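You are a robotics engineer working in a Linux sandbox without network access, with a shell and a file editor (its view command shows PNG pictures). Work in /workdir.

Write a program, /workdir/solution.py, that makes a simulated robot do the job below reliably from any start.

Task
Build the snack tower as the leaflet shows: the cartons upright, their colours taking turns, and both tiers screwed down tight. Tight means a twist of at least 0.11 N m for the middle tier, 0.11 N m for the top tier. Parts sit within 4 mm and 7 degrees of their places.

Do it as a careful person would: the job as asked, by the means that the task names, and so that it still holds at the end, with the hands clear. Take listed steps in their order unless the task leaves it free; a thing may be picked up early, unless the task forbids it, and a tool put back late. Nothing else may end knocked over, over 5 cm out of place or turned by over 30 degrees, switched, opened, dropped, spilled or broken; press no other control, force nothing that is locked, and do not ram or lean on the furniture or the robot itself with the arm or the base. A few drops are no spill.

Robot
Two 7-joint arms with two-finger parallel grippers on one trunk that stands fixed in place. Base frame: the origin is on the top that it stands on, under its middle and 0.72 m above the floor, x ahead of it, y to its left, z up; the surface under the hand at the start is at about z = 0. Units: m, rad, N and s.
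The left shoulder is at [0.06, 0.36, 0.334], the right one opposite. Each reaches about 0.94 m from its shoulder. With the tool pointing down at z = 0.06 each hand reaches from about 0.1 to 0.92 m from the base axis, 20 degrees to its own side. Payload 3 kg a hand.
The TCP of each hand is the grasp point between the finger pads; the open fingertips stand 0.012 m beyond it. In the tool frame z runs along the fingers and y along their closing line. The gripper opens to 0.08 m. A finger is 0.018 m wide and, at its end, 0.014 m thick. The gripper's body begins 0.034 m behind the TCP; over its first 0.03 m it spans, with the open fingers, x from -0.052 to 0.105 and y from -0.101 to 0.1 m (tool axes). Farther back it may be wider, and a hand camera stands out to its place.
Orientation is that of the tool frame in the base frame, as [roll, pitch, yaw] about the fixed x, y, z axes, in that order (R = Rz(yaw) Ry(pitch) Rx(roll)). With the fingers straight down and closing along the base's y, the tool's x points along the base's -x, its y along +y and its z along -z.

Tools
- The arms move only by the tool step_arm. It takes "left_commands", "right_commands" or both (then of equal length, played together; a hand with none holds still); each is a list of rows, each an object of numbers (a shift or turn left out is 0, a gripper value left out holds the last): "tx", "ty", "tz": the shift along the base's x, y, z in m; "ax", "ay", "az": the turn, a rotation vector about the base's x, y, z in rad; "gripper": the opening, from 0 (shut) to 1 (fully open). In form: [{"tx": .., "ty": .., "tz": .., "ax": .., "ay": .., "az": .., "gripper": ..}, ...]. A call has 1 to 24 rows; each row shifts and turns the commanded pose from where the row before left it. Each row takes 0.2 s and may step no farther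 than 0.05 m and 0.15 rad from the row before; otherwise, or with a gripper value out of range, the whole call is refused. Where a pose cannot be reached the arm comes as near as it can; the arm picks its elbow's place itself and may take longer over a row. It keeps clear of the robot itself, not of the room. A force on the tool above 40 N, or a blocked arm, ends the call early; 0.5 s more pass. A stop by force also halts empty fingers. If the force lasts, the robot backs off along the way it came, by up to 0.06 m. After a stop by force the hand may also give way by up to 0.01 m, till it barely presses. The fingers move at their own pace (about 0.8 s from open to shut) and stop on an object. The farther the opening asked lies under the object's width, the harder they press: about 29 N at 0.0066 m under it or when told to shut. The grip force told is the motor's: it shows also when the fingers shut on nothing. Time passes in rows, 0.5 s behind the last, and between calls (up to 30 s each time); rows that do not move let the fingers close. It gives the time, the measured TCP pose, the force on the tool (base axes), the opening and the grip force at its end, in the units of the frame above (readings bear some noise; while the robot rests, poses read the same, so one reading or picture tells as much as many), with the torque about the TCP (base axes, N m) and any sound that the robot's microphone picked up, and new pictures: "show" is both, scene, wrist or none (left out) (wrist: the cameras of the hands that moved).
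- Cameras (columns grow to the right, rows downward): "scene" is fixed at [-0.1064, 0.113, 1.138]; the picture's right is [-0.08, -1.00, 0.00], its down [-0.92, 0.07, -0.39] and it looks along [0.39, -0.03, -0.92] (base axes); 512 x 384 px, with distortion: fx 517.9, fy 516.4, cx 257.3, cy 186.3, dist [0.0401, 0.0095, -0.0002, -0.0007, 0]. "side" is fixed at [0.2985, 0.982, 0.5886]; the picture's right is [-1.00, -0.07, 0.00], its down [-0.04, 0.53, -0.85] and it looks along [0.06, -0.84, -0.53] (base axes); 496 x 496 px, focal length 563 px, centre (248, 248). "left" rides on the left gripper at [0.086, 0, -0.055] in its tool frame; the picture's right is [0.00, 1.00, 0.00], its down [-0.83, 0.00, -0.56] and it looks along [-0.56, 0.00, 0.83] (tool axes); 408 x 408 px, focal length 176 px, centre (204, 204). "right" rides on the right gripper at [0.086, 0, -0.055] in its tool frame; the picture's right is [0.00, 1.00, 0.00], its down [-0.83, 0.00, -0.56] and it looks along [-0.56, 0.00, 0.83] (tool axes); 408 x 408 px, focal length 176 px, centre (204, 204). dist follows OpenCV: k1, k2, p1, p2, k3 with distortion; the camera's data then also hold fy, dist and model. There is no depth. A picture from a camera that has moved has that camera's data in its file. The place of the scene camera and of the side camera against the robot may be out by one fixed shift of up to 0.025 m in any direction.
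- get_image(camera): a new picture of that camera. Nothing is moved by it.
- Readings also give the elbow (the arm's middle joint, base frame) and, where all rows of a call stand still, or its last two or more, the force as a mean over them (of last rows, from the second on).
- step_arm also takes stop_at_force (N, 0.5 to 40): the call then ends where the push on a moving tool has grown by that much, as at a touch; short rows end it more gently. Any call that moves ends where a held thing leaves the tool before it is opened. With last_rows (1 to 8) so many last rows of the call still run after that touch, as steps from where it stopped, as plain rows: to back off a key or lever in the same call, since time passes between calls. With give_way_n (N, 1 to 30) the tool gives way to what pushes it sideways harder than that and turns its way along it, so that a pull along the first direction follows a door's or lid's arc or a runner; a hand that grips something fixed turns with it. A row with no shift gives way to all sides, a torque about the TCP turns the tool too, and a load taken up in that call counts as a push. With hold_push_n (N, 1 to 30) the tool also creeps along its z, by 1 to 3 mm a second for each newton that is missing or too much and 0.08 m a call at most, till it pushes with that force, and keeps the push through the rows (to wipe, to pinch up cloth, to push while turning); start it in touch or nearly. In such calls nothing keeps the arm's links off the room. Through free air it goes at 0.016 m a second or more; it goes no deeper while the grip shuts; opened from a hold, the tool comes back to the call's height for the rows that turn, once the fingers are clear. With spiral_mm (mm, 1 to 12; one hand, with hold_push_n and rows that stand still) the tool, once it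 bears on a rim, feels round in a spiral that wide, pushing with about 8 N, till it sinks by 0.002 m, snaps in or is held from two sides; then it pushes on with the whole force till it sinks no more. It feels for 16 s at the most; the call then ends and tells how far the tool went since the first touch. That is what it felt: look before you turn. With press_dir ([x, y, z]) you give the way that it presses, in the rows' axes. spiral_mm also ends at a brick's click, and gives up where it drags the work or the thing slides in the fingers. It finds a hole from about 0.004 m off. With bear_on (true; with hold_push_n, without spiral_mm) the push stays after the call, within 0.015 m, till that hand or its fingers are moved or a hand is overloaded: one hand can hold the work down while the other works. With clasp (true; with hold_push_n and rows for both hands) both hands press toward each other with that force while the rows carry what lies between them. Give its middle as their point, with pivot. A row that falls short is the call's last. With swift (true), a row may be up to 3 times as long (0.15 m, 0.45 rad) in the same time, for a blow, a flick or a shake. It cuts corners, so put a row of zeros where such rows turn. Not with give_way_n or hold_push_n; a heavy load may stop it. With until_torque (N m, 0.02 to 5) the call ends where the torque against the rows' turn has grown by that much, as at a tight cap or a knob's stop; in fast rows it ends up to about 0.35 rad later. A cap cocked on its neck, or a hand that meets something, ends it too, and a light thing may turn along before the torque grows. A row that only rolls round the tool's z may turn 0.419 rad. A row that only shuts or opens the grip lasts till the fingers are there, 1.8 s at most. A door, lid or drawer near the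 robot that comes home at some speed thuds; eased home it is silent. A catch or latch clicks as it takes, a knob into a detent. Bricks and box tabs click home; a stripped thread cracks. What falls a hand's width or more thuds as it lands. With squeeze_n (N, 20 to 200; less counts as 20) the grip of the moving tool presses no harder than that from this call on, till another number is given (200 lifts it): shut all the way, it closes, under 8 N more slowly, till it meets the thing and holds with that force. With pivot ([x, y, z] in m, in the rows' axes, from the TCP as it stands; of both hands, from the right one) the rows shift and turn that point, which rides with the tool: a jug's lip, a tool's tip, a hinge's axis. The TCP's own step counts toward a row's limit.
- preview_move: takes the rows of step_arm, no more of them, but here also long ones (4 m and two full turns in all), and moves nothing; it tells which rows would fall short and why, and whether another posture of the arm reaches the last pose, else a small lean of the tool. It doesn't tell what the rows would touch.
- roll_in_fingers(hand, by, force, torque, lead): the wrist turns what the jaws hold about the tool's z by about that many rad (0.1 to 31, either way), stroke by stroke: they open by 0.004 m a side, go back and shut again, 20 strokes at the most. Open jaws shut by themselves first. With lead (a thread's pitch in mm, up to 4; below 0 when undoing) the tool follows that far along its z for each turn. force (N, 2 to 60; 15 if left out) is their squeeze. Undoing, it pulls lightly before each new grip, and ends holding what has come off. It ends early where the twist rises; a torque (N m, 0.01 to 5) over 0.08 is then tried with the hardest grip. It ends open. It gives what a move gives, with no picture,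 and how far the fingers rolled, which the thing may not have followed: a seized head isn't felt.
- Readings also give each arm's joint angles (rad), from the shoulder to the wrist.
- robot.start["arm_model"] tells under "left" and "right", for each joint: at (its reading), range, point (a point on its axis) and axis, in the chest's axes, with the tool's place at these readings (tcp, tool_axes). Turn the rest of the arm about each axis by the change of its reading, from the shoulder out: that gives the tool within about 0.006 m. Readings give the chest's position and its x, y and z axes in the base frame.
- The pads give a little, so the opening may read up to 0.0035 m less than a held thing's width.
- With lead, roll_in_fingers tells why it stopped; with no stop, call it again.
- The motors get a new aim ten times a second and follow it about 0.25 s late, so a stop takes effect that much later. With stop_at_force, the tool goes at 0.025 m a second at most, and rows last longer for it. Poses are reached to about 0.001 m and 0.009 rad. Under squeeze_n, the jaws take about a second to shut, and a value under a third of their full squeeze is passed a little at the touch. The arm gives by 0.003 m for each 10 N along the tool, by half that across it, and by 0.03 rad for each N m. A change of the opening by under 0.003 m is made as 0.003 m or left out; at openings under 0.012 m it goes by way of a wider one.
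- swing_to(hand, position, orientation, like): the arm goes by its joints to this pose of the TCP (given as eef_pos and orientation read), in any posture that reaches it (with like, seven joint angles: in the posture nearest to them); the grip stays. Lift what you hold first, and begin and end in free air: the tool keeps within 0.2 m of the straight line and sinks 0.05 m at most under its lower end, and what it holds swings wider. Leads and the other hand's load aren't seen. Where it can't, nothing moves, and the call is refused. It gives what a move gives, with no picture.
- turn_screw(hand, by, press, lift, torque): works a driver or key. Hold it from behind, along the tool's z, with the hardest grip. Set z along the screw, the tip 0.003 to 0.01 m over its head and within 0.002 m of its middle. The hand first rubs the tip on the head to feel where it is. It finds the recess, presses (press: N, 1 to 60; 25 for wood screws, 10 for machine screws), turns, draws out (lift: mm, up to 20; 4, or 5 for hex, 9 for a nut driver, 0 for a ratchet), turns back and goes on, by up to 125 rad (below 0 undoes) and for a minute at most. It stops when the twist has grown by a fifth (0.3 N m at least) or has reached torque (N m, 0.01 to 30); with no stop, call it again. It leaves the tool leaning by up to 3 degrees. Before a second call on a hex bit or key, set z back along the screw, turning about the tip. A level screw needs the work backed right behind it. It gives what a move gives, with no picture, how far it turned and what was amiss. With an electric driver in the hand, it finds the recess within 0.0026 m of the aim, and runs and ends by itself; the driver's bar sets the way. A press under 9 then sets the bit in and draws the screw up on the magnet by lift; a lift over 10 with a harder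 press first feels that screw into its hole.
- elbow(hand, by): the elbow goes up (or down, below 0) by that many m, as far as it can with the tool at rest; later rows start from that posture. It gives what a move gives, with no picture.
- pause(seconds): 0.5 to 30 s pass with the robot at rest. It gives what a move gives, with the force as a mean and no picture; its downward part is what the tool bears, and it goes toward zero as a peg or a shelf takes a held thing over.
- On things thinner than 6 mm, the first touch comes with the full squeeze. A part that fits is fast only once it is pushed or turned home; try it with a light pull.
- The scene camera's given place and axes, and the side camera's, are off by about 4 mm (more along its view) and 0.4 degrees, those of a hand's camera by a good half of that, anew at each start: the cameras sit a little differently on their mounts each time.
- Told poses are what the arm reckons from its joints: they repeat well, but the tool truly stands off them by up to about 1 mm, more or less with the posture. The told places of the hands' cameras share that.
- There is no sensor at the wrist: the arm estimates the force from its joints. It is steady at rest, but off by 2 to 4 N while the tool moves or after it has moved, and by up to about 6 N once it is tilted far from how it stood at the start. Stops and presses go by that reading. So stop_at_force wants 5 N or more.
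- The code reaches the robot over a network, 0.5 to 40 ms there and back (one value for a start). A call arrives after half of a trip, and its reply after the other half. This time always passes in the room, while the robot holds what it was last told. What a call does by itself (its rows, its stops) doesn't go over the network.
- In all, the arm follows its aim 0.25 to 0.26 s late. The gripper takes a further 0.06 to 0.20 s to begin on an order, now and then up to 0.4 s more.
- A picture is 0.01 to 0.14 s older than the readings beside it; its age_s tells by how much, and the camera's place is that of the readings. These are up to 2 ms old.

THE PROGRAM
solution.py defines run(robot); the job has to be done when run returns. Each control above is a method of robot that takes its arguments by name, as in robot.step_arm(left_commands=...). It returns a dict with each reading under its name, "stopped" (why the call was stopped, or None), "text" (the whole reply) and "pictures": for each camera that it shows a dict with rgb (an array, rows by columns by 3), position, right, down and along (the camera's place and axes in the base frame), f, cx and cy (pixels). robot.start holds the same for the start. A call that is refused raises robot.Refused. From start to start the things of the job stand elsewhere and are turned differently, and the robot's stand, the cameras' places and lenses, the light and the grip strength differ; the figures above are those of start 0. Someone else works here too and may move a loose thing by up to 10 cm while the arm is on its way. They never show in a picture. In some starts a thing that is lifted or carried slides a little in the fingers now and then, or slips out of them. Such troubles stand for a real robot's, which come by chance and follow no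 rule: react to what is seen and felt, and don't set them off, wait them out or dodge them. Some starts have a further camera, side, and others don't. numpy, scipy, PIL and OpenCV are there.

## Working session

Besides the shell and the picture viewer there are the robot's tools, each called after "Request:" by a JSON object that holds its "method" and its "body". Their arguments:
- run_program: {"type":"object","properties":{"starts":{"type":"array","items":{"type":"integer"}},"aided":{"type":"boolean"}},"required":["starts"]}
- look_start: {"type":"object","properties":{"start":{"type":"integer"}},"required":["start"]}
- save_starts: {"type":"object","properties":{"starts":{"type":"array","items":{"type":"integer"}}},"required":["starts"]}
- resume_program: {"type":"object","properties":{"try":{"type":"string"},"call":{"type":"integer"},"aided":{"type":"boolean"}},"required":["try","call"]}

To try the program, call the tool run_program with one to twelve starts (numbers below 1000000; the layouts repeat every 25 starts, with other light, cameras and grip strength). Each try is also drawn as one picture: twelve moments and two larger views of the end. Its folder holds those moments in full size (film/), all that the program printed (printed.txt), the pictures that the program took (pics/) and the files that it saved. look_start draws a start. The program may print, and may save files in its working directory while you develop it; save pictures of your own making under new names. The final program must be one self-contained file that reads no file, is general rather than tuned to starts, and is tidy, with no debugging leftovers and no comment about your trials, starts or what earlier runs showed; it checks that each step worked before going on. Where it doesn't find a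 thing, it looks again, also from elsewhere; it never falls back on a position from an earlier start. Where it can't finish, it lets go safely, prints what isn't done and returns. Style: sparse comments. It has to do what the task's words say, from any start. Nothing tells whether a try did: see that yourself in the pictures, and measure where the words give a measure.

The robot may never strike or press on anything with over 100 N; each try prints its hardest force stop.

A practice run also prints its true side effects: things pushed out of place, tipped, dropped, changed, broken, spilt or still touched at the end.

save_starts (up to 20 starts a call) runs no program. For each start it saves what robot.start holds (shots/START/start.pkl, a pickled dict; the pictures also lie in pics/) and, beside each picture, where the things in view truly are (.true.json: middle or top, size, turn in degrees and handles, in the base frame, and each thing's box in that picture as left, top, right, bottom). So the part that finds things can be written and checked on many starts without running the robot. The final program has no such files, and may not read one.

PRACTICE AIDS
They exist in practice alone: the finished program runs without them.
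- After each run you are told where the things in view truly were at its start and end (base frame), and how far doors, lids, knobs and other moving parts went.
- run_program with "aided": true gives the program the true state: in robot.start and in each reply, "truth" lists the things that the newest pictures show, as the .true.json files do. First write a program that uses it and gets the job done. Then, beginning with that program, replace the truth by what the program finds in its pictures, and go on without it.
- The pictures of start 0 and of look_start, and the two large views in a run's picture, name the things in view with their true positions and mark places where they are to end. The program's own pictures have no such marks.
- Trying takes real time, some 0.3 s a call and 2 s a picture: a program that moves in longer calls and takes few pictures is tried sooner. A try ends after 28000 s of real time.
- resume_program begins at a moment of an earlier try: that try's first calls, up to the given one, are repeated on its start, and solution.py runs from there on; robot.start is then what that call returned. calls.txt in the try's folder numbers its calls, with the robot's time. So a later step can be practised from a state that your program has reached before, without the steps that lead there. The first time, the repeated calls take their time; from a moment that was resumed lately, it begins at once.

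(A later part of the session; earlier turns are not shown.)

```bash
cd /workdir && cat src/s9_job.py | head -330
```

```text
# ---------------------------------------------------------------- the job

# Places over the table (x, y, z, yaw and tilt in degrees) from which both hands take their first look.
SURVEY = {'left': [(0.36, 0.52, 0.25, -25, 15), (0.48, 0.45, 0.27, -100, 15), (0.46, 0.27, 0.27, -170, 8),
                   (0.38, 0.33, 0.25, -85, 25), (0.32, 0.17, 0.25, 0, 17), (0.45, 0.10, 0.27, 70, 17)],
          'right': [(0.33, -0.02, 0.25, 20, 15), (0.46, -0.10, 0.27, 95, 15), (0.45, -0.22, 0.27, 165, 5),
                    (0.42, -0.28, 0.27, 90, 0), (0.39, -0.30, 0.25, 5, 17), (0.36, -0.31, 0.23, -60, 25)]}
# How freely things other than cartons turn about the tool's axes between the pads.
SWAY = {'hoop': (0.05, 0.08, 0.03), 'middle': (0.02, 0.1, 0.2), 'top': (0.02, 0.1, 0.2)}
# The hoop's way over the cartons, far side first: its middle's shift from the hand, its rise and its dip.
HOOKING = ((0.016, 0.03, 12), (0.016, 0, 12), (0.004, 0, 12), (0, 0, 5), (0, -0.006, 3))
THREAD_TURN, TWIST = 6 * np.pi, 0.3
SLIPPED = 'left the tool'
MOST_MOVES, MOST_SECONDS = 260, 4000
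NAMES = {**{kind: f'{kind} carton' for kind in CARTONS}, **{kind: f'{kind} tier (screwed tight)' for kind in TIERS}}


class Job:
    def __init__(self, robot):
        self.arms, self.scene = Arms(robot), Scene()
        self.hand, self.aim = 'left', None
        self.held = self.hold = self.settled_hold = self.grasp = None
        self.misses, self.bumped = 0, False

    # Moving

    def carried(self, hand):
        load = moved(self.held.shape.solids, self.hold) if self.held and hand == self.hand else join()
        return join(hand_at(np.eye(4), self.arms.width(hand)), load)

    def space(self, hand):
        return Space(hand, self.scene.obstacles(self.held), self.arms.q(OTHER[hand]))

    def hop(self, q):
        """Swings to a posture close by or, if that would touch something, goes straight to its pose."""
        hand, ends = self.hand, np.array([self.arms.q(self.hand), q])
        space, carried = self.space(hand), self.carried(hand)
        if space.swings(*ends, carried, space.room(ends, carried, 0.002).min() - 0.002):
            self.arms.swing(hand, q)
        else:
            self.arms.arrive(hand, tool_at(hand, q),
                             self.arms.step({hand: tool_at(hand, q)}, 0.005, 0.05, stop_at_force=14))

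    def route(self, hand, q):
        space = self.space(hand)
        if space.room(self.arms.q(hand)[None], self.carried(hand))[0] < 0.002:
            self.back_off(space)
        way = space.route(self.arms.q(hand), q, self.carried(hand))
        try:
            if way is None:
                raise Refusal('no free way')
            for via in way:
                self.arms.swing(hand, via)
        except Refusal:
            self.back_off(space)
            raise

    def back_off(self, space):
        """Moves a hand a little way up, to the side on which there is most room, if that leaves it any."""
        def room(T):
            return space.room(eased(hand, self.arms.q(hand), T)[None], self.carried(hand), 0.08)[0]

        hand, shifts = space.hand, 0.04 * UP + 0.03 * np.vstack([0 * UP, around(6)[:, :3, 0]])
        tool = self.arms.tool(hand)
        goal = max(at(*shifts.T) @ tool, key=room)
        if room(goal) > min(room(tool), 0.01) and goal[2, 3] < 0.55:
            self.arms.step({hand: goal}, 0.005, stop_at_force=20)

    def park(self, hand):
        q = self.arms.q(hand)
        if np.abs(q - PARKED)[:6].max() > 0.15:
            self.route(hand, np.r_[PARKED[:6], np.clip(q[6], -1.8, 0.3)])

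    def travel(self, hand, q):
        try:
            self.park(OTHER[hand])
        except Refusal:
            self.park(hand)
            self.park(OTHER[hand])
        self.hand = hand
        self.route(hand, q)

    def travel_to_any(self, options):
        for hand, q in itertools.islice(options, 4):
            with contextlib.suppress(Refusal):
                self.travel(hand, q)
                break

    def descend(self, visit, T):
        """Goes down to a pose close to a visit's, slowly enough to stop at a touch."""
        arms, hand, above = self.arms, self.hand, self.arms.tool(self.hand)
        path = follow(hand, visit.q, T)
        q = eased(hand, visit.q, T) if path is None else path[-1]
        if follow(hand, arms.q(hand), T) is not None:
            if stopped := arms.step({hand: T}, 0.005, 0.05, stop_at_force=14):
                arms.step({hand: above}, 0.012)
                raise Setback(stopped)
        if np.abs(arms.q(hand) - q).max() > 0.25 or differ(arms.tool(hand), T, 0.003, 0.03):
            self.hop(q)

    def let_go(self, visit):
        self.arms.grip(self.hand, visit.opening)
        self.held = None
        self.arms.step({self.hand: self.arms.tool(self.hand) @ visit.back}, 0.012)
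        rolled = (self.arms.q(self.hand) - visit.q)[6] * (visit.kind in TIERS)
        self.hop(np.r_[visit.empty_hover[:6], visit.empty_hover[6] + rolled])

    # Looking

    def survey(self):
        shots = {hand: [] for hand in HANDS}
        for places in zip(*SURVEY.values()):
            goals = [at(x, y, z) @ rz(yaw * DEG) @ ry(tilt * DEG) @ DOWN for x, y, z, yaw, tilt in places]
            self.arms.step(dict(zip(SURVEY, goals)), 0.08, 0.25, swift=True)
            for hand in HANDS:
                shots[hand].append(self.arms.picture(hand))
        views = {hand: [view for _, view in shots[hand]] for hand in HANDS}
        every = views['left'] + views['right']
        for hand in HANDS:
            self.calibrate(hand, camera_skew([picture for picture, _ in shots[hand]], self.arms.width(hand)),
                           views[hand])
        self.scene.find_missing(every)
        small = [thing for thing in self.scene.things if thing.shape.radius < 0.15]
        for hand in HANDS * 2:
            self.calibrate(hand, inv(MOUNT) @ camera_twist(small, views[hand]) @ MOUNT @ self.arms.skew[hand],
                           views[hand])
        for thing in small:
            if not thing.seated:
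                self.scene.refine(thing)
        self.scene.things = [thing for thing in self.scene.things if thing.quality > 0.55 or thing not in small]
        self.scene.find_missing(every)
        self.scene.far_edge = find_wall(every, self.scene.solids())
        with contextlib.suppress(Setback):
            self.park('right')
            self.search(every, 9)

    def calibrate(self, hand, skew, views):
        self.arms.skew[hand] = skew
        for view in views:
            view.T = view.tool @ MOUNT @ skew

    def look(self, target=None, hand=None):
        """Takes a picture, checks the scene against it and measures the held thing and a target."""
        view = self.arms.picture(hand or self.hand)[1]
        if self.held:
            self.held.T = self.arms.tool(self.hand) @ self.hold
            if self.held.kind != 'lollipop':
                self.measure_hold(view)
                view.blockers = join(view.blockers, grown(self.held.solids, 0.002))
        if target:
            self.scene.refine(target, view)
        self.scene.check(view, self.held, target)
        return view

    def expect_no_change(self, changed=False):
        if changed or self.scene.in_doubt():
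            raise Setback('things are not where they were')

    def look_at(self, points, weights, views):
        hands = [self.hand] if self.held else [self.hand, OTHER[self.hand]]
        carried = {hand: self.carried(hand) for hand in hands}
        self.travel_to_any(outlooks(self.scene.obstacles(self.held), carried, points, weights, views))
        return self.look()

    def search(self, views, most):
        """Looks from ever other places, first where things were last, till none is missing."""
        scene = self.scene
        table = np.stack(mesh(np.arange(0.12, 0.66, 0.06),
                              scene.left_edge() - np.arange(0.03, TABLE_WIDTH, 0.06), [0.02]), 1)
        for _ in range(most):
            if not scene.missing():
                break
            lost = np.array([pos(raised(thing.T, 0.01)) for thing in scene.things if thing.doubted]).reshape(-1, 3)
            near = np.exp(-0.5 * (norm((table[:, None] - lost)[..., :2]) / 0.08) ** 2).sum(1)
            views = views + [self.look_at(np.vstack([table, lost]), np.r_[near + 0.01, np.full(len(lost), 5)], views)]
            if len(views) >= 3:
                scene.find_missing(views, self.held)
            if len(lost) and not scene.in_doubt():
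                break
        scene.things = [thing for thing in scene.things
                        if not thing.doubted or thing.seated or thing.kind not in STEP_OF]
        for thing in scene.in_doubt():
            thing.doubted, thing.false_alarms = False, thing.false_alarms + 1

    def measure_hold(self, view):
        """Finds how the thing sits in the fingers: as it did, unless the picture clearly shows it slid."""
        def fit(shape, T, shift, spin):
            to_base = np.kron(np.eye(2), axes(view.tool))
            weight = to_base @ spread_of((shift, 0.0005, shift), np.minimum(spin, sway)) @ to_base.T
            return fit_pose(shape, T, [view], others, (6, 4, 2.5, 1.5)[2 * (shift < 0.001):], T, weight) + (shape,)

        def merit(found):
            if thing.kind not in CARTONS:
                return found[1]
            slide = inv(view.tool) @ found[0] @ inv(self.settled_hold)
            unlikely = 10 * norm(pos(slide)) + lean(slide) / 4 + (found[1] < 0.3)
            return outline_share(shape, found[0], view, others) - unlikely

        thing, others, before = self.held, self.scene.solids(self.held), view.tool @ self.settled_hold
        sway = SWAY.get(thing.kind, (0.01, 0.1, 0.015))
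        shapes = [thing.shape]
        if thing.kind == 'hoop':
            shapes = [squashed(thing.shape, inv(self.settled_hold), share) for share in np.linspace(0.68, 1, 21)]
        T, quality, shape = max((fit(shape, before, 0.0007, 0.02) for shape in shapes), key=lambda found: found[1])
        guesses = [T, view.tool @ self.hold]
        if quality < (0.7 if thing.kind in CARTONS else 0.55):
            x, z, pitch = mesh([-0.006, 0, 0.006], [-0.006, 0, 0.006, 0.012], np.arange(-36, 37, 9) * DEG)
            guesses += list(view.tool @ at(x, 0, z) @ ry(pitch) @ self.settled_hold)
        slid = max((fit(shape, guess, 0.003, 0.2) for guess in guesses), key=merit)
        if slid[1] > 0.38 and merit(slid) > merit((T, quality)) + 0.09:
            T, quality = slid[:2]
            self.settled_hold = inv(view.tool) @ T
        thing.T, thing.quality = T if quality > 0.25 else before, quality
        self.hold = inv(view.tool) @ thing.T
        if thing.kind == 'hoop' and quality < 0.35:
            self.lose_held()
            raise Setback('the hoop is not in the hand')

    def lose_held(self):
        thing, self.held = self.held, None
        thing.lose(pos(self.arms.tool(self.hand) @ self.hold) * (1, 1, 0) + 0.02 * UP - pos(thing.T))

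    # Handling

    def approach(self, thing, visit):
        """Brings the open fingers round a thing, looking twice on the way; gives the pose aimed at."""
        planned, self.aim = thing.T, (visit.hand, visit.tool)

        def aim():
            self.look(thing)
            self.expect_no_change(differ(thing.T, planned, 0.005, 0.12))
            spin = rz(offset(thing.T, planned)[5] * (thing.kind in CARTONS or thing.kind == 'lollipop'))
            T = at(*pos(thing.T)) @ spin @ at(*-pos(planned)) @ visit.tool
            if clearance(hand_at(T[None], [visit.opening]), self.scene.obstacles(thing))[0] < 0:
                raise Setback('no room for the fingers')
            return T

        self.travel(visit.hand, visit.empty_hover)
        self.arms.grip(self.hand, visit.opening)
        self.descend(visit, aim() @ visit.back)
        T = aim()
        for _ in range(2):
            if self.arms.feel(self.hand, T @ visit.back, T) < 0.003:
                return T
        self.let_go(visit)
        thing.doubted = True
        raise Setback('the fingers met something')

    def close_on(self, thing, visit):
        gap = HOOP_GAP * (thing.kind == 'hoop')
        self.arms.grip(self.hand, gap, squeeze=200 if gap else 20)
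        width = max(visit.grasp['width'], gap)
        if not max(width - 0.005, 0.001) < self.arms.width(self.hand) < width + 0.003 + visit.grasp['spare']:
            thing.doubted, thing.seated = True, False
            self.let_go(visit)
            raise Setback('the grasp missed')

    def pick(self, move):
        thing, visit, grasp = move.thing, move.start, move.start.grasp.copy()
        grasp['T'], thing.seated = inv(thing.T) @ visit.tool, False
        T = self.approach(thing, visit)
        self.close_on(thing, visit)
        tool = self.arms.tool(self.hand)
        self.held, self.grasp, self.misses = thing, squared_up(grasp) if thing.kind == 'hoop' else grasp, 0
        self.hold = self.settled_hold = at(*pos(inv(tool) @ T) * (1, 0, 1)) @ inv(self.grasp['T'])
        if thing.kind == 'hoop':
            tool = dipped(raised(tool, 0.001), tool, thing.T, -CANT)
            self.arms.step({self.hand: tool}, 0.01, 0.03)
        if stopped := self.arms.step({self.hand: raised(tool, visit.lift)}, 0.01):
            raise Setback(stopped)
        self.hop(visit.laden_hover)
        self.look()

    def plan_put(self):
        grasps = np.array([self.grasp, self.grasp])
        grasps['T'][0], grasps['cost'] = inv(self.hold), (0, 1)
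        source = InHand(self.hand, grasps[:2 - differ(self.hold @ self.grasp['T'], np.eye(4), 0.003, 0.1)])
        return self.scene.to_seat(self.held, source, 7 - self.misses ** 2 / 7) or self.scene.aside(self.held, source)

    def put(self, move):
        thing, visit, step = move.thing, move.end, STEP_OF[move.thing.kind]
        carrier = self.scene.carrier(thing.kind) if move.purpose == 'seat' else None
        planned, self.aim = carrier and carrier.T, (visit.hand, visit.tool)
        trial = rz(2.4 * self.misses)[:3, 0] * 0.0005 * max(self.misses - 1, 0)

        def aim():
            self.look(carrier)
            goal = carrier.T @ inv(planned) @ visit.T if carrier else visit.T
            if thing.kind not in CARTONS:
                goal = goal @ rz(heading(inv(goal) @ visit.tool @ self.hold))
            self.expect_no_change(differ(goal @ inv(self.hold), visit.tool, 0.007, 0.17))
            return at(*trial) @ raised(goal, 0.0007) @ inv(self.hold)

        self.travel(self.hand, visit.laden_hover)
        self.descend(visit, raised(aim(), visit.lift))
        entry = (step.entry - step.release if carrier else 0) + 0.005
        T = aim()
        if carrier and thing.kind == 'hoop':
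            self.hook(T @ self.hold)
        elif not self.arms.step({self.hand: raised(T, entry)}, 0.006):
            self.arms.feel(self.hand, raised(T, entry), T)
        self.look()
        short = max((thing.T - visit.T)[2, 3], (self.arms.tool(self.hand) - T)[2, 3] * (thing.kind != 'hoop'))
        if short > 0.0045 or lean(inv(visit.T) @ thing.T) > 0.17:
            self.misses += 1
            if carrier or self.misses < 10:
                self.arms.step({self.hand: raised(T, visit.lift)}, 0.01)
                raise Setback('it did not go in')
        if carrier and thing.kind in TIERS:
            self.held, thing.seated = None, True
            return self.screw(thing, visit)
        thing.T = raised(placed(thing.T, pos(T @ self.hold)),
                         visit.T[2, 3] - (T @ self.hold)[2, 3] - (step.release if carrier else 0))
        thing.views, thing.times_set_aside = [], thing.times_set_aside + (not carrier)
        thing.T = level(thing.T) if carrier else thing.T
        self.let_go(visit)
        return self.confirm_seat(thing, self.hand) if carrier else self.look(thing)

    def watch(self, visit, hole):
        """Holds a lollipop well above a hole and measures with the other hand's camera how it hangs there."""
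        def look():
            arms.call('pause', seconds=0.5)
            seen = self.look(hand=watcher)
            self.expect_no_change()
            return seen

        arms, hand, watcher = self.arms, self.hand, OTHER[self.hand]
        high = eased(hand, visit.q, raised(visit.tool, hole[2] + STICK + 0.074 - visit.T[2, 3]))
```

```bash
cd /workdir && sed -n 318,545p src/s9_job.py
```

```text
        self.let_go(visit)
        return self.confirm_seat(thing, self.hand) if carrier else self.look(thing)

    def watch(self, visit, hole):
        """Holds a lollipop well above a hole and measures with the other hand's camera how it hangs there."""
        def look():
            arms.call('pause', seconds=0.5)
            seen = self.look(hand=watcher)
            self.expect_no_change()
            return seen

        arms, hand, watcher = self.arms, self.hand, OTHER[self.hand]
        high = eased(hand, visit.q, raised(visit.tool, hole[2] + STICK + 0.074 - visit.T[2, 3]))
        shown = raised(tool_at(hand, high), -0.012)
        arm = arm_solids(hand, np.array([visit.q, high, visit.laden_hover]), hand_at(np.eye(4), visit.opening))
        marks = np.vstack([hole + 0.002 * UP, apply(shown @ self.hold, np.outer([-STICK, -0.035, -HEAD], UP))])
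        self.travel(hand, visit.laden_hover)
        arms.grip(watcher, 0.08)
        views, backgrounds = [], []
        for post in watch_postures(watcher, self.scene.obstacles(self.held), arm, marks):
            self.hop(visit.laden_hover)
            try:
                self.route(watcher, post)
            except Refusal:
                continue
            background = look()
            self.hop(high)
            arms.step({hand: shown}, 0.006)
            if centre_on_hole(view := look(), hole):
                view.T = shown @ inv(arms.tool(hand)) @ view.T
                views, backgrounds = views + [view], backgrounds + [background]
        if len(views) < 2:
            self.scene.carrier('lollipop').doubted = True
            raise Refusal('the hole is not seen from two sides')
        found = fit_held_lollipop(shown @ self.hold, views, backgrounds)
        if found.quality < 0.8:
            raise Setback('the stick is not to be seen')
        self.hold = inv(shown) @ found.T

    def plant(self, move):
        arms, hand = self.arms, self.hand
        lollipop, visit, depth = move.thing, move.end, HOLE_DEPTH - STEP_OF['lollipop'].release
        self.aim, self.misses = (hand, visit.tool), self.misses + 1
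        self.watch(visit, pos(raised(visit.T, depth - STICK)))
        T = visit.T @ rz(heading(inv(visit.T) @ visit.tool @ self.hold)) @ inv(self.hold)
        if differ(T, visit.tool, 0.007, 0.2):
            raise Setback('it hangs otherwise than thought')
        self.descend(visit, raised(T, visit.lift))
        for height in (0.008, 0.005, 0.003):
            arms.step({hand: raised(T, depth + height)}, 0.005, 0.05)
        if arms.feel(hand, raised(T, depth), T) > 0.005:
            arms.step({hand: raised(T, visit.lift)}, 0.008)
            raise Setback('the stick did not go in')
        lollipop.T, lollipop.views = raised(T @ self.hold, depth - HOLE_DEPTH), []
        self.let_go(visit)
        self.confirm_seat(lollipop, OTHER[hand])

    def confirm_seat(self, thing, hand):
        """Looks at a thing that was let go over its seat; the hoop, and what isn't seen there, is sought afresh."""
        if thing.kind != 'hoop':
            view = self.look(thing, hand)
            if thing.kind in CARTONS and thing.quality < 0.68 and not thing.doubted:
                self.scene.refine(thing, self.look_at(pos(raised(thing.T, 0.025))[None], np.ones(1), [view]))
            if not thing.doubted:
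                self.scene.try_seat(thing)
        if not thing.seated:
            thing.lose()

    def hook(self, goal):
        far = unit(pos(goal - goal @ inv(self.hold)) * (1, 1, 0))
        for shift, rise, dip in HOOKING:
            T = at(*shift * far + rise * UP) @ dipped(goal, goal @ inv(self.hold), goal, dip * DEG) @ inv(self.hold)
            stopped = self.arms.step({self.hand: T}, 0.005, 0.05, stop_at_force=8)
            if stopped and SLIPPED not in stopped:
                break

    def screw(self, tier, visit):
        """Turns a gripped tier down in strokes till it resists with the full twist."""
        arms, hand, sense = self.arms, self.hand, SENSE[self.hand][6]
        first, last = np.sort(np.array([LOWEST[6], HIGHEST[6]]) * sense) + (0.3, -0.3)
        down, holds = pos(self.scene.carrier(tier.kind).T @ STEP_OF[tier.kind].seats[0] @ visit.grasp['T']), 0
        for _ in range(14):
            if last - arms.q(hand)[6] * sense < 0.5:
                tool, back = arms.tool(hand), (arms.q(hand)[6] * sense - first) // (np.pi / 6) * np.pi / 6
                arms.grip(hand, visit.grasp['width'] + 0.014)
                arms.play(hand, [{'az': back / 13}] * 13)
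                arms.step({hand: at(*down[:2], tool[2, 3]) @ rz(heading(tool @ DOWN) + back) @ DOWN}, 0.01)
                self.close_on(tier, visit)
            before, brisk = arms.q(hand)[6] * sense, tier.turned < THREAD_TURN - 2.5
            arc = min(last - before, THREAD_TURN - 2 - tier.turned if brisk else 2.4)
            count = int(arc / (0.4 if brisk else 0.11)) + 1
            stopped = arms.play(hand, [{'az': -arc / count}] * count, hold_push_n=4, until_torque=TWIST)
            tier.turned += arms.q(hand)[6] * sense - before
            holds = holds + 1 if 'torque' in str(stopped) else 0
            if holds == 2:
                tier.tight = tier.turned > THREAD_TURN - 4 or arms.tool(hand)[2, 3] < down[2] + 0.0015
                if tier.tight:
                    break
                # Resistance before the thread's end: ease the tier back so that it rights itself.
                arms.play(hand, [{'az': 0.1}] * 3)
                holds = 0
        self.let_go(visit)
        self.scene.settle_tier(tier, arms.picture(hand)[1])

    def tighten(self, move):
        self.approach(move.thing, move.start)
        self.close_on(move.thing, move.start)
        self.screw(move.thing, move.start)

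    def push(self, move):
        T = self.approach(move.thing, move.start)
        way = pos(move.end.T - move.start.T)
        left = self.arms.feel(self.hand, T, at(*way + 0.004 * unit(way)) @ T, 10)
        self.scene.dead_ends.append(move.start.T)
        move.thing.lose(way - left * unit(way))
        self.arms.step({self.hand: at(*-0.004 * unit(way)) @ self.arms.tool(self.hand)}, 0.01)
        self.let_go(move.end if left < norm(way) / 2 else move.start)

    def turn(self, move):
        self.approach(move.thing, move.start)
        self.arms.grip(self.hand, 0)
        move.thing.lose()
        self.let_go(move.start)

    def roll(self, move):
        T, way = self.approach(move.thing, move.start), pos(move.end.T - move.start.T)
        self.arms.feel(self.hand, T, raised(T, -0.006))
        self.arms.play(self.hand, [{'tz': -0.0015}] + [row(way / 12)] * 12, stop_at_force=20)
        move.thing.lose(way / 2)
        self.arms.step({self.hand: raised(self.arms.tool(self.hand), 0.006)}, 0.003)
        self.let_go(move.end)

    def rake(self, move):
        arms, hand, visit = self.arms, move.end.hand, move.end
        self.pick(move)
        self.travel(hand, visit.laden_hover)
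        self.look()
        self.expect_no_change()
        T, stroke = visit.T @ inv(self.hold), at(*move.stroke)
        self.descend(visit, raised(T, visit.lift))
        arms.feel(hand, raised(T, visit.lift), T)
        arms.feel(hand, T, stroke @ T)
        arms.step({hand: raised(arms.tool(hand), visit.lift)}, 0.01)
        for thing in self.scene.loose():
            thing.doubted = thing is not self.held and norm(pos(thing.T - visit.T)) < 0.15

    def set_down(self):
        """Lowers the held thing, however it hangs, till it touches, if possible at a free spot, and lets go."""
        arms, hand = self.arms, self.hand
        options = [(min(cost, 9) + awkwardness(q), q) for spot, cost in zip(*self.scene.free_spots(self.held))
                   for T in at(*spot + 0.2 * UP) @ around(8) @ DOWN @ at(*-pos(self.hold)[:2])
                   for q in postures(hand, T)[:1]]
        self.travel_to_any((hand, q) for _, q in sorted(options, key=lambda option: option[0]))
        tool = arms.tool(hand)
        arms.feel(hand, tool, raised(tool, 0.025 - tool[2, 3]))
        arms.grip(hand, arms.width(hand) + 0.015)
        self.lose_held()
        arms.step({hand: tool}, 0.02)

    def advance(self):
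        """Does the next piece of work; tells whether there was any that could be done."""
        scene = self.scene
        if scene.in_doubt() or self.bumped:
            self.bumped = False
            self.search([], 9)
            return True
        if self.held:
            move = self.plan_put()
            if not move:
                self.set_down()
            elif (move.purpose, move.thing.kind) == ('seat', 'lollipop'):
                self.plant(move)
            else:
                self.put(move)
            return True
        if not (scene.due() and scene.of('base')):
            self.search([], 14)
        move = scene.due() and scene.of('base') and scene.next_move()
        if move:
            (self.pick if move.purpose in ('seat', 'aside') else getattr(self, move.purpose))(move)
            # Should the same have to be done again, it is better done otherwise.
            scene.mishaps += [self.aim] * (move.purpose != 'seat')
        return bool(move)

    def build(self):
        scene, stalls = self.scene, 0
        self.survey()
        for _ in range(MOST_MOVES):
            if stalls > 3 or self.arms.reading['time_s'] > MOST_SECONDS or not (scene.step() or scene.in_doubt()):
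                break
            try:
                if not self.advance():
                    stalls += 1
                    scene.start_afresh()
            except Setback as setback:
                self.recover(setback)

    def recover(self, setback):
        scene, slipped = self.scene, SLIPPED in str(setback)
        self.bumped = str(setback).startswith('stopped') and not slipped
        if self.aim:
            scene.mishaps += [self.aim] * (3 if self.bumped or isinstance(setback, Refusal) else 1)
        if self.held and (slipped or self.arms.width(self.hand) < 0.5 * self.grasp['width']):
            self.lose_held()
        for thing in scene.loose([*CARTONS, 'lollipop']) * (not self.held):
            scene.try_seat(thing)
        if self.bumped:
            for thing in scene.loose():
                thing.doubted = thing is not self.held and norm(pos(thing.T - self.arms.tool(self.hand))[:2]) < 0.22

    def finish(self):
        with contextlib.suppress(Setback):
            if self.held:
                self.set_down()
        for hand in (self.hand, OTHER[self.hand]):
            with contextlib.suppress(Setback):
                self.park(hand)
        left = [f'{self.scene.undone(kind)} x {NAMES.get(kind, kind)}' for kind in STEP_OF if self.scene.undone(kind)]
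        print('Not done: ' + ', '.join(left) if left else 'The snack tower is built.')


def run(robot):
    job = Job(robot)
    try:
        job.build()
    except Exception as error:
        print(f'The work had to stop: {error!r}')
    job.finish()
```

```bash
cd /workdir && sed -n 286,322p src/s7_scene.py; cat hooks.py; cat build.py; cat sm.sh; cat pv.py
```

```text
    def source(self, thing, T=None, without=()):
        T = thing.T if T is None else T
        if thing.kind == 'lollipop':
            return self.station(thing, lollipop_grasps(T, self.ground, self.solids(thing, *without)),
                                T[None], PICK_PLAY, without=without)
        return self.station(thing, GRASPS[thing.kind], alike(thing.kind, T), PICK_PLAY, without=without)

    def grasp_cost(self, thing, T=None, without=(), most=7):
        source = self.source(thing, T, without)
        move = best_move(thing, source, source, most)
        return move.cost if move else np.inf

    def to_seat(self, thing, source, most=np.inf):
        seats = self.free_seats(thing.kind)
        seats = seats[clearance(moved(thing.shape.solids, seats), self.solids(thing, *self.tower())) > 0.001]
        if STEP_OF[thing.kind] is not self.step() or not len(seats):
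            return None
        G, poses = source.grasps['T'], alike(thing.kind, raised(seats, STEP_OF[thing.kind].release))
        if thing.kind in TIERS:
            costs = np.where(G[:, 2, 2] < -0.997, 0, np.inf)
        elif thing.kind == 'lollipop':
            # A hand keeps to its own side and begins with the far hole.
            leftward = poses[:, 1, :3] @ G[:, :3, 2].T + 100 * (poses[:, 1, 3:] - poses[:, 1, 3].mean())
            costs = np.where(unsure(source.grasps), np.inf, [leftward - leftward.min(), leftward.max() - leftward])
        else:
            # The foot has to show in the hand's camera.
            costs = 2 * np.maximum(G[:, 2, 0], 0) + np.where(G[:, 2, 0] > 0.6, np.inf, 0)
        move = best_move(thing, source, self.station(thing, source.grasps, poses, PUT_PLAY, costs), most)
        return move and move._replace(purpose='seat')

    def regrip(self, tier):
        grasps = GRASPS[tier.kind][GRASPS[tier.kind]['T'][:, 2, 2] < -0.997]
        station = self.station(tier, grasps, alike(tier.kind, tier.T), PICK_PLAY)
        move = best_move(tier, station, station)
        return move and move._replace(purpose='tighten')



# ---- development hooks
import os as _os, time as _time, pickle as _pickle, traceback as _tb
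np.set_printoptions(precision=4, suppress=True, linewidth=200)
_f = open('out.txt', 'w'); _J = []; _N = [0, 0]; _T0 = _time.time()
def _log(*a):
    _f.write(' '.join(map(str, a)) + '\n'); _f.flush()
def _mm(v): return '(' + ' '.join(f'{x*1000:.1f}' for x in v[:3]) + ('|' + ' '.join(f'{x/DEG:.1f}' for x in v[3:]) if len(v) > 3 else '') + ')'
def _centre(t): return apply(t.T, np.array([{'base': (0, 0, .062), 'middle': (0, 0, .039), 'top': (0, 0, .0175), 'hoop': (0, -.0066, .011), 'lollipop': (0, 0, -.0275)}.get(t.kind, (0, 0, 0))], float))[0]
def _err(t):
    c = [g for g in (_J[0].arms.reading.get('truth') or []) if t.kind in g['name'] and 'centre' in g]
    if not c: return ''
    g = min(c, key=lambda g: norm(_centre(t) - g['centre'])); return f"err{_mm(_centre(t) - g['centre'])} tilt {lean(t.T)/DEG:.1f}/{g.get('tilt')}"
def _wrap(cls, name, before=None, after=None):
    old = getattr(cls, name)
    def new(self, *a, **k):
        t0 = _time.process_time(); m = before(self, *a, **k) if before else None
        r = old(self, *a, **k)
        if after: after(self, r, m, _time.process_time() - t0, *a, **k)
        return r
    setattr(cls, name, new)
def _call(self, r, m, dt, name, **k):
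    _N[0] += 1; R = self.reading
    if name == 'get_image': return
    h = k.get('hand') or ('left' if 'left_commands' in k else 'right')
    if name == 'swing_to': x = f"dq {np.abs(self.q(h) - k['like']).max():.2f} e{_mm(pos(self.told(h)) - k['position'])} q{self.q(h).round(1)}"
    elif name == 'step_arm':
        rows = k[h + '_commands']; w = np.array([sum(r_.get(n, 0) for r_ in rows) for n in ('tx', 'ty', 'tz', 'ax', 'ay', 'az')])
        x = f"n{len(rows)} " + (f"g{rows[0]['gripper']*80:.1f}" if 'gripper' in rows[0] else f"by{_mm(w)}") + f" e{_mm(offset(self.told(h), nudged(m[h], w)))} F{R[h + '_ft_force']} Tz {R[h + '_torque'][2]}"
    else: x = str(k)
    _log(f"   {_N[0]} {R['time_s']} {name[:4]} {h[0]} {x} z{R[h+'_eef_pos'][2]*1000:.1f} w{self.width(h)*1000:.1f}", ('STOP ' + r[10:70]) if r else '')
_c0 = Arms.call
def _c1(self, name, **k):
    try: return _c0(self, name, **k)
    except Refusal as e: _log('   REFUSED', np.round(k.get('like', 0), 2), str(e)[22:200]); raise
Arms.call = _c1
_wrap(Arms, 'call', lambda s, *a, **k: {h: s.told(h) for h in HANDS}, _call)
def _pic(self, r, m, dt, hand):
    _N[1] += 1; r[1].n = _N[1]; r[1].truth = self.reading.get('truth')
    _pickle.dump(dict(pic=r[0], hand=hand, state={k: v for k, v in self.reading.items() if k != 'pictures'}, blockers=r[1].blockers, skew=self.skew[hand]), open(f'v{_N[1]}.pkl', 'wb'))
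_wrap(Arms, 'picture', None, _pic)
def _snap(tag):
    j = _J[0]
    _pickle.dump(dict(things=[dict({k: v for k, v in vars(t).items() if k not in ('views', 'shape')}, views=[v.n for v in t.views], held=t is j.held) for t in j.scene.things], skew=j.arms.skew, hold=j.hold, grasp=j.grasp, hand=j.hand, mishaps=j.scene.mishaps, far_edge=j.scene.far_edge or .735, q={h: j.arms.q(h) for h in HANDS}), open(f'{tag}.pkl', 'wb'))
def _look(self, r, m, dt, target=None, hand=None):
    o = [f'  look v{r.n} {dt:.1f}s']
    if self.held: o.append(f"hold q{self.held.quality:.2f} {_mm(offset(self.hold @ self.grasp['T'], np.eye(4)))} {_err(self.held)};")
    if target: o.append(f"{target.kind} q{target.quality:.2f} d{_mm(offset(target.T, m))} {_err(target)};")
    o += [f'DOUBT {t.kind}{pos(t.T).round(2)}' for t in self.scene.things if t.doubted]
    _log(*o); _snap(f's{r.n}')
_wrap(Job, 'look', lambda s, target=None, hand=None: target and target.T, _look)
def _mv(m): return 'None' if not m else f"{m.purpose} {m.thing.kind}{pos(m.thing.T).round(3)} lean {lean(m.thing.T)/DEG:.0f} -> {pos(m.end.T).round(3)} lean {lean(m.end.T)/DEG:.0f} {m.end.hand} cost {m.cost:.1f} w{m.end.grasp['width']*1000:.0f} tilt " + (f"{180-lean(m.start.tool)/DEG:.0f}/" if not isinstance(m.start, InHand) else '') + f"{180-lean(m.end.tool)/DEG:.0f}"
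_wrap(Scene, 'next_move', None, lambda s, r, m, dt: _log('MOVE', _mv(r), f'[{dt:.1f}s] real {_time.time()-_T0:.0f}'))
_wrap(Job, 'plan_put', None, lambda s, r, m, dt, *a, **k: _log(' PUT', _mv(r), f'[{dt:.1f}s]'))
_wrap(Scene, 'find_missing', lambda s, *a, **k: list(s.things), lambda s, r, m, dt, *a, **k: (_log(f' FOUND [{dt:.1f}s]', *[f'{t.kind}{pos(t.T).round(2)} q{t.quality:.2f}' + ' seated' * t.seated for t in s.things if t not in m], 'missing', s.missing()), _snap(f'f{_N[1]}')))
_wrap(Scene, 'try_seat', lambda s, t: t.T, lambda s, r, m, dt, t: t.seated and _log(' SEATED', t.kind, _mm(offset(m, t.T))))
_fhl = fit_held_lollipop
def fit_held_lollipop(T, v, b):
    F = _fhl(T, v, b); R = F.T; s = _J[0]; s.held.T = R; t = s.arms.reading.get('truth'); s.arms.reading['truth'] = v[-1].truth
    _log(f"  stick {[x.n for x in v + b]} d{_mm(offset(R, T))} q{F.quality:.2f} tip{_mm(pos((R - T) @ at(z=-STICK)))} shifts {[_mm(pos(x.T - x.tool @ MOUNT @ s.arms.skew[OTHER[s.hand]])) for x in v]} {_err(s.held)}"); [_snap(f's{x.n}') for x in v]; s.arms.reading['truth'] = t
    return F
_adv = Job.advance
def _advance(self):
    if _os.path.exists('/workdir/STOP') or _time.time() - _T0 > _LIMIT: raise RuntimeError('dev time limit')
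    try: return _adv(self)
    except Setback as e: _log('SETBACK', e); raise
_bld = Job.build
def _build(self):
    try: _bld(self)
    except Exception: _log('CRASH', _tb.format_exc()); raise
Job.build = _build
Job.advance = _advance
_wrap(Job, '__init__', lambda s, r: _J.append(s))
_run = run
def run(robot):
    try: _run(robot)
    except Exception: _log('CRASH', _tb.format_exc()); print('CRASH', _tb.format_exc()[-300:])
    _snap('end'); _log('END', [t.kind for t in _J[0].scene.tower()], f'real {_time.time()-_T0:.0f} cpu {_time.process_time():.0f}')
def _restore(robot, run, tag):
    j = Job(robot); d = _pickle.load(open(f'/workdir/runs/{run}/{tag}.pkl', 'rb'))
    for t in d['things']:
        th = Thing(t['kind'], t['T']); th.__dict__.update({k: v for k, v in t.items() if k != 'held'}); th.tight |= th.kind not in TIERS; th.views = []; j.scene.things.append(th)
        if t['held']: j.held = th
    j.scene.far_edge = d.get('far_edge', .735); j.arms.skew, j.hold, j.settled_hold, j.grasp, j.hand = d['skew'], d['hold'], d['hold'], d['grasp'], d['hand']
    for h in HANDS: j.arms.picture(h)
    return j
def _tr(j, name): return [(t['centre'], t.get('tilt'), t.get('yaw'), t.get('foot_top_z')) for t in j.arms.reading['truth'] if name in t['name']]
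_hop = Job.hop
def _hop1(self, q):
    n = _N[0]; old = Arms.swing; used = []
    Arms.swing = lambda s, *a, **k: (used.append(1), old(s, *a, **k))[1]
    try: _hop(self, q)
    finally:
        Arms.swing = old
        if not used: _log('  STRAIGHT hop')
Job.hop = _hop1
import glob,sys
s=''.join(open(f).read() for f in sorted(glob.glob('/workdir/src/s[0-9]*.py')))
if len(sys.argv)>1: s+=open('/workdir/hooks.py').read()+f'_LIMIT = {sys.argv[1]}\n'
if len(sys.argv)>2: s+=f"_und = Scene.undone\nScene.undone = lambda s, k: 0 if {dict(quick='k in CARTONS or k == chr(104)+chr(111)*2+chr(112)',nolol='k[:3] == chr(108)+chr(111)+chr(108)')[sys.argv[2]]} else _und(s, k)\n"
open('/workdir/solution.py','w').write(s); compile(s,'solution.py','exec'); print(len(s.splitlines()),'lines')
#!/bin/bash
cd /workdir; for d in runs/$1_start*; do echo -n "${d#runs/}: aside $(grep -c 'PUT aside' $d/out.txt) push $(grep -c 'MOVE push' $d/out.txt) $(grep END $d/out.txt | grep -o 'real.*') |"; grep -h 'SETBACK\|CRASH' $d/out.txt | cut -c8-40 | sort | uniq -c | tr -s ' \n' ' '; echo; done
import sys,glob,cv2,numpy as np
run=sys.argv[1]; ims=[]
for n in sys.argv[2:]:
    f=glob.glob(f'/workdir/runs/{run}/pics/{int(n):03d}_*.png')[0]; im=cv2.imread(f); cv2.putText(im,n,(4,18),0,.6,(0,255,255),2); ims.append(im)
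c=4 if len(ims)>6 else 3
while len(ims)%c: ims.append(0*ims[0])
cv2.imwrite('/workdir/v/a.png',np.vstack([np.hstack(ims[i:i+c]) for i in range(0,len(ims),c)]))
```

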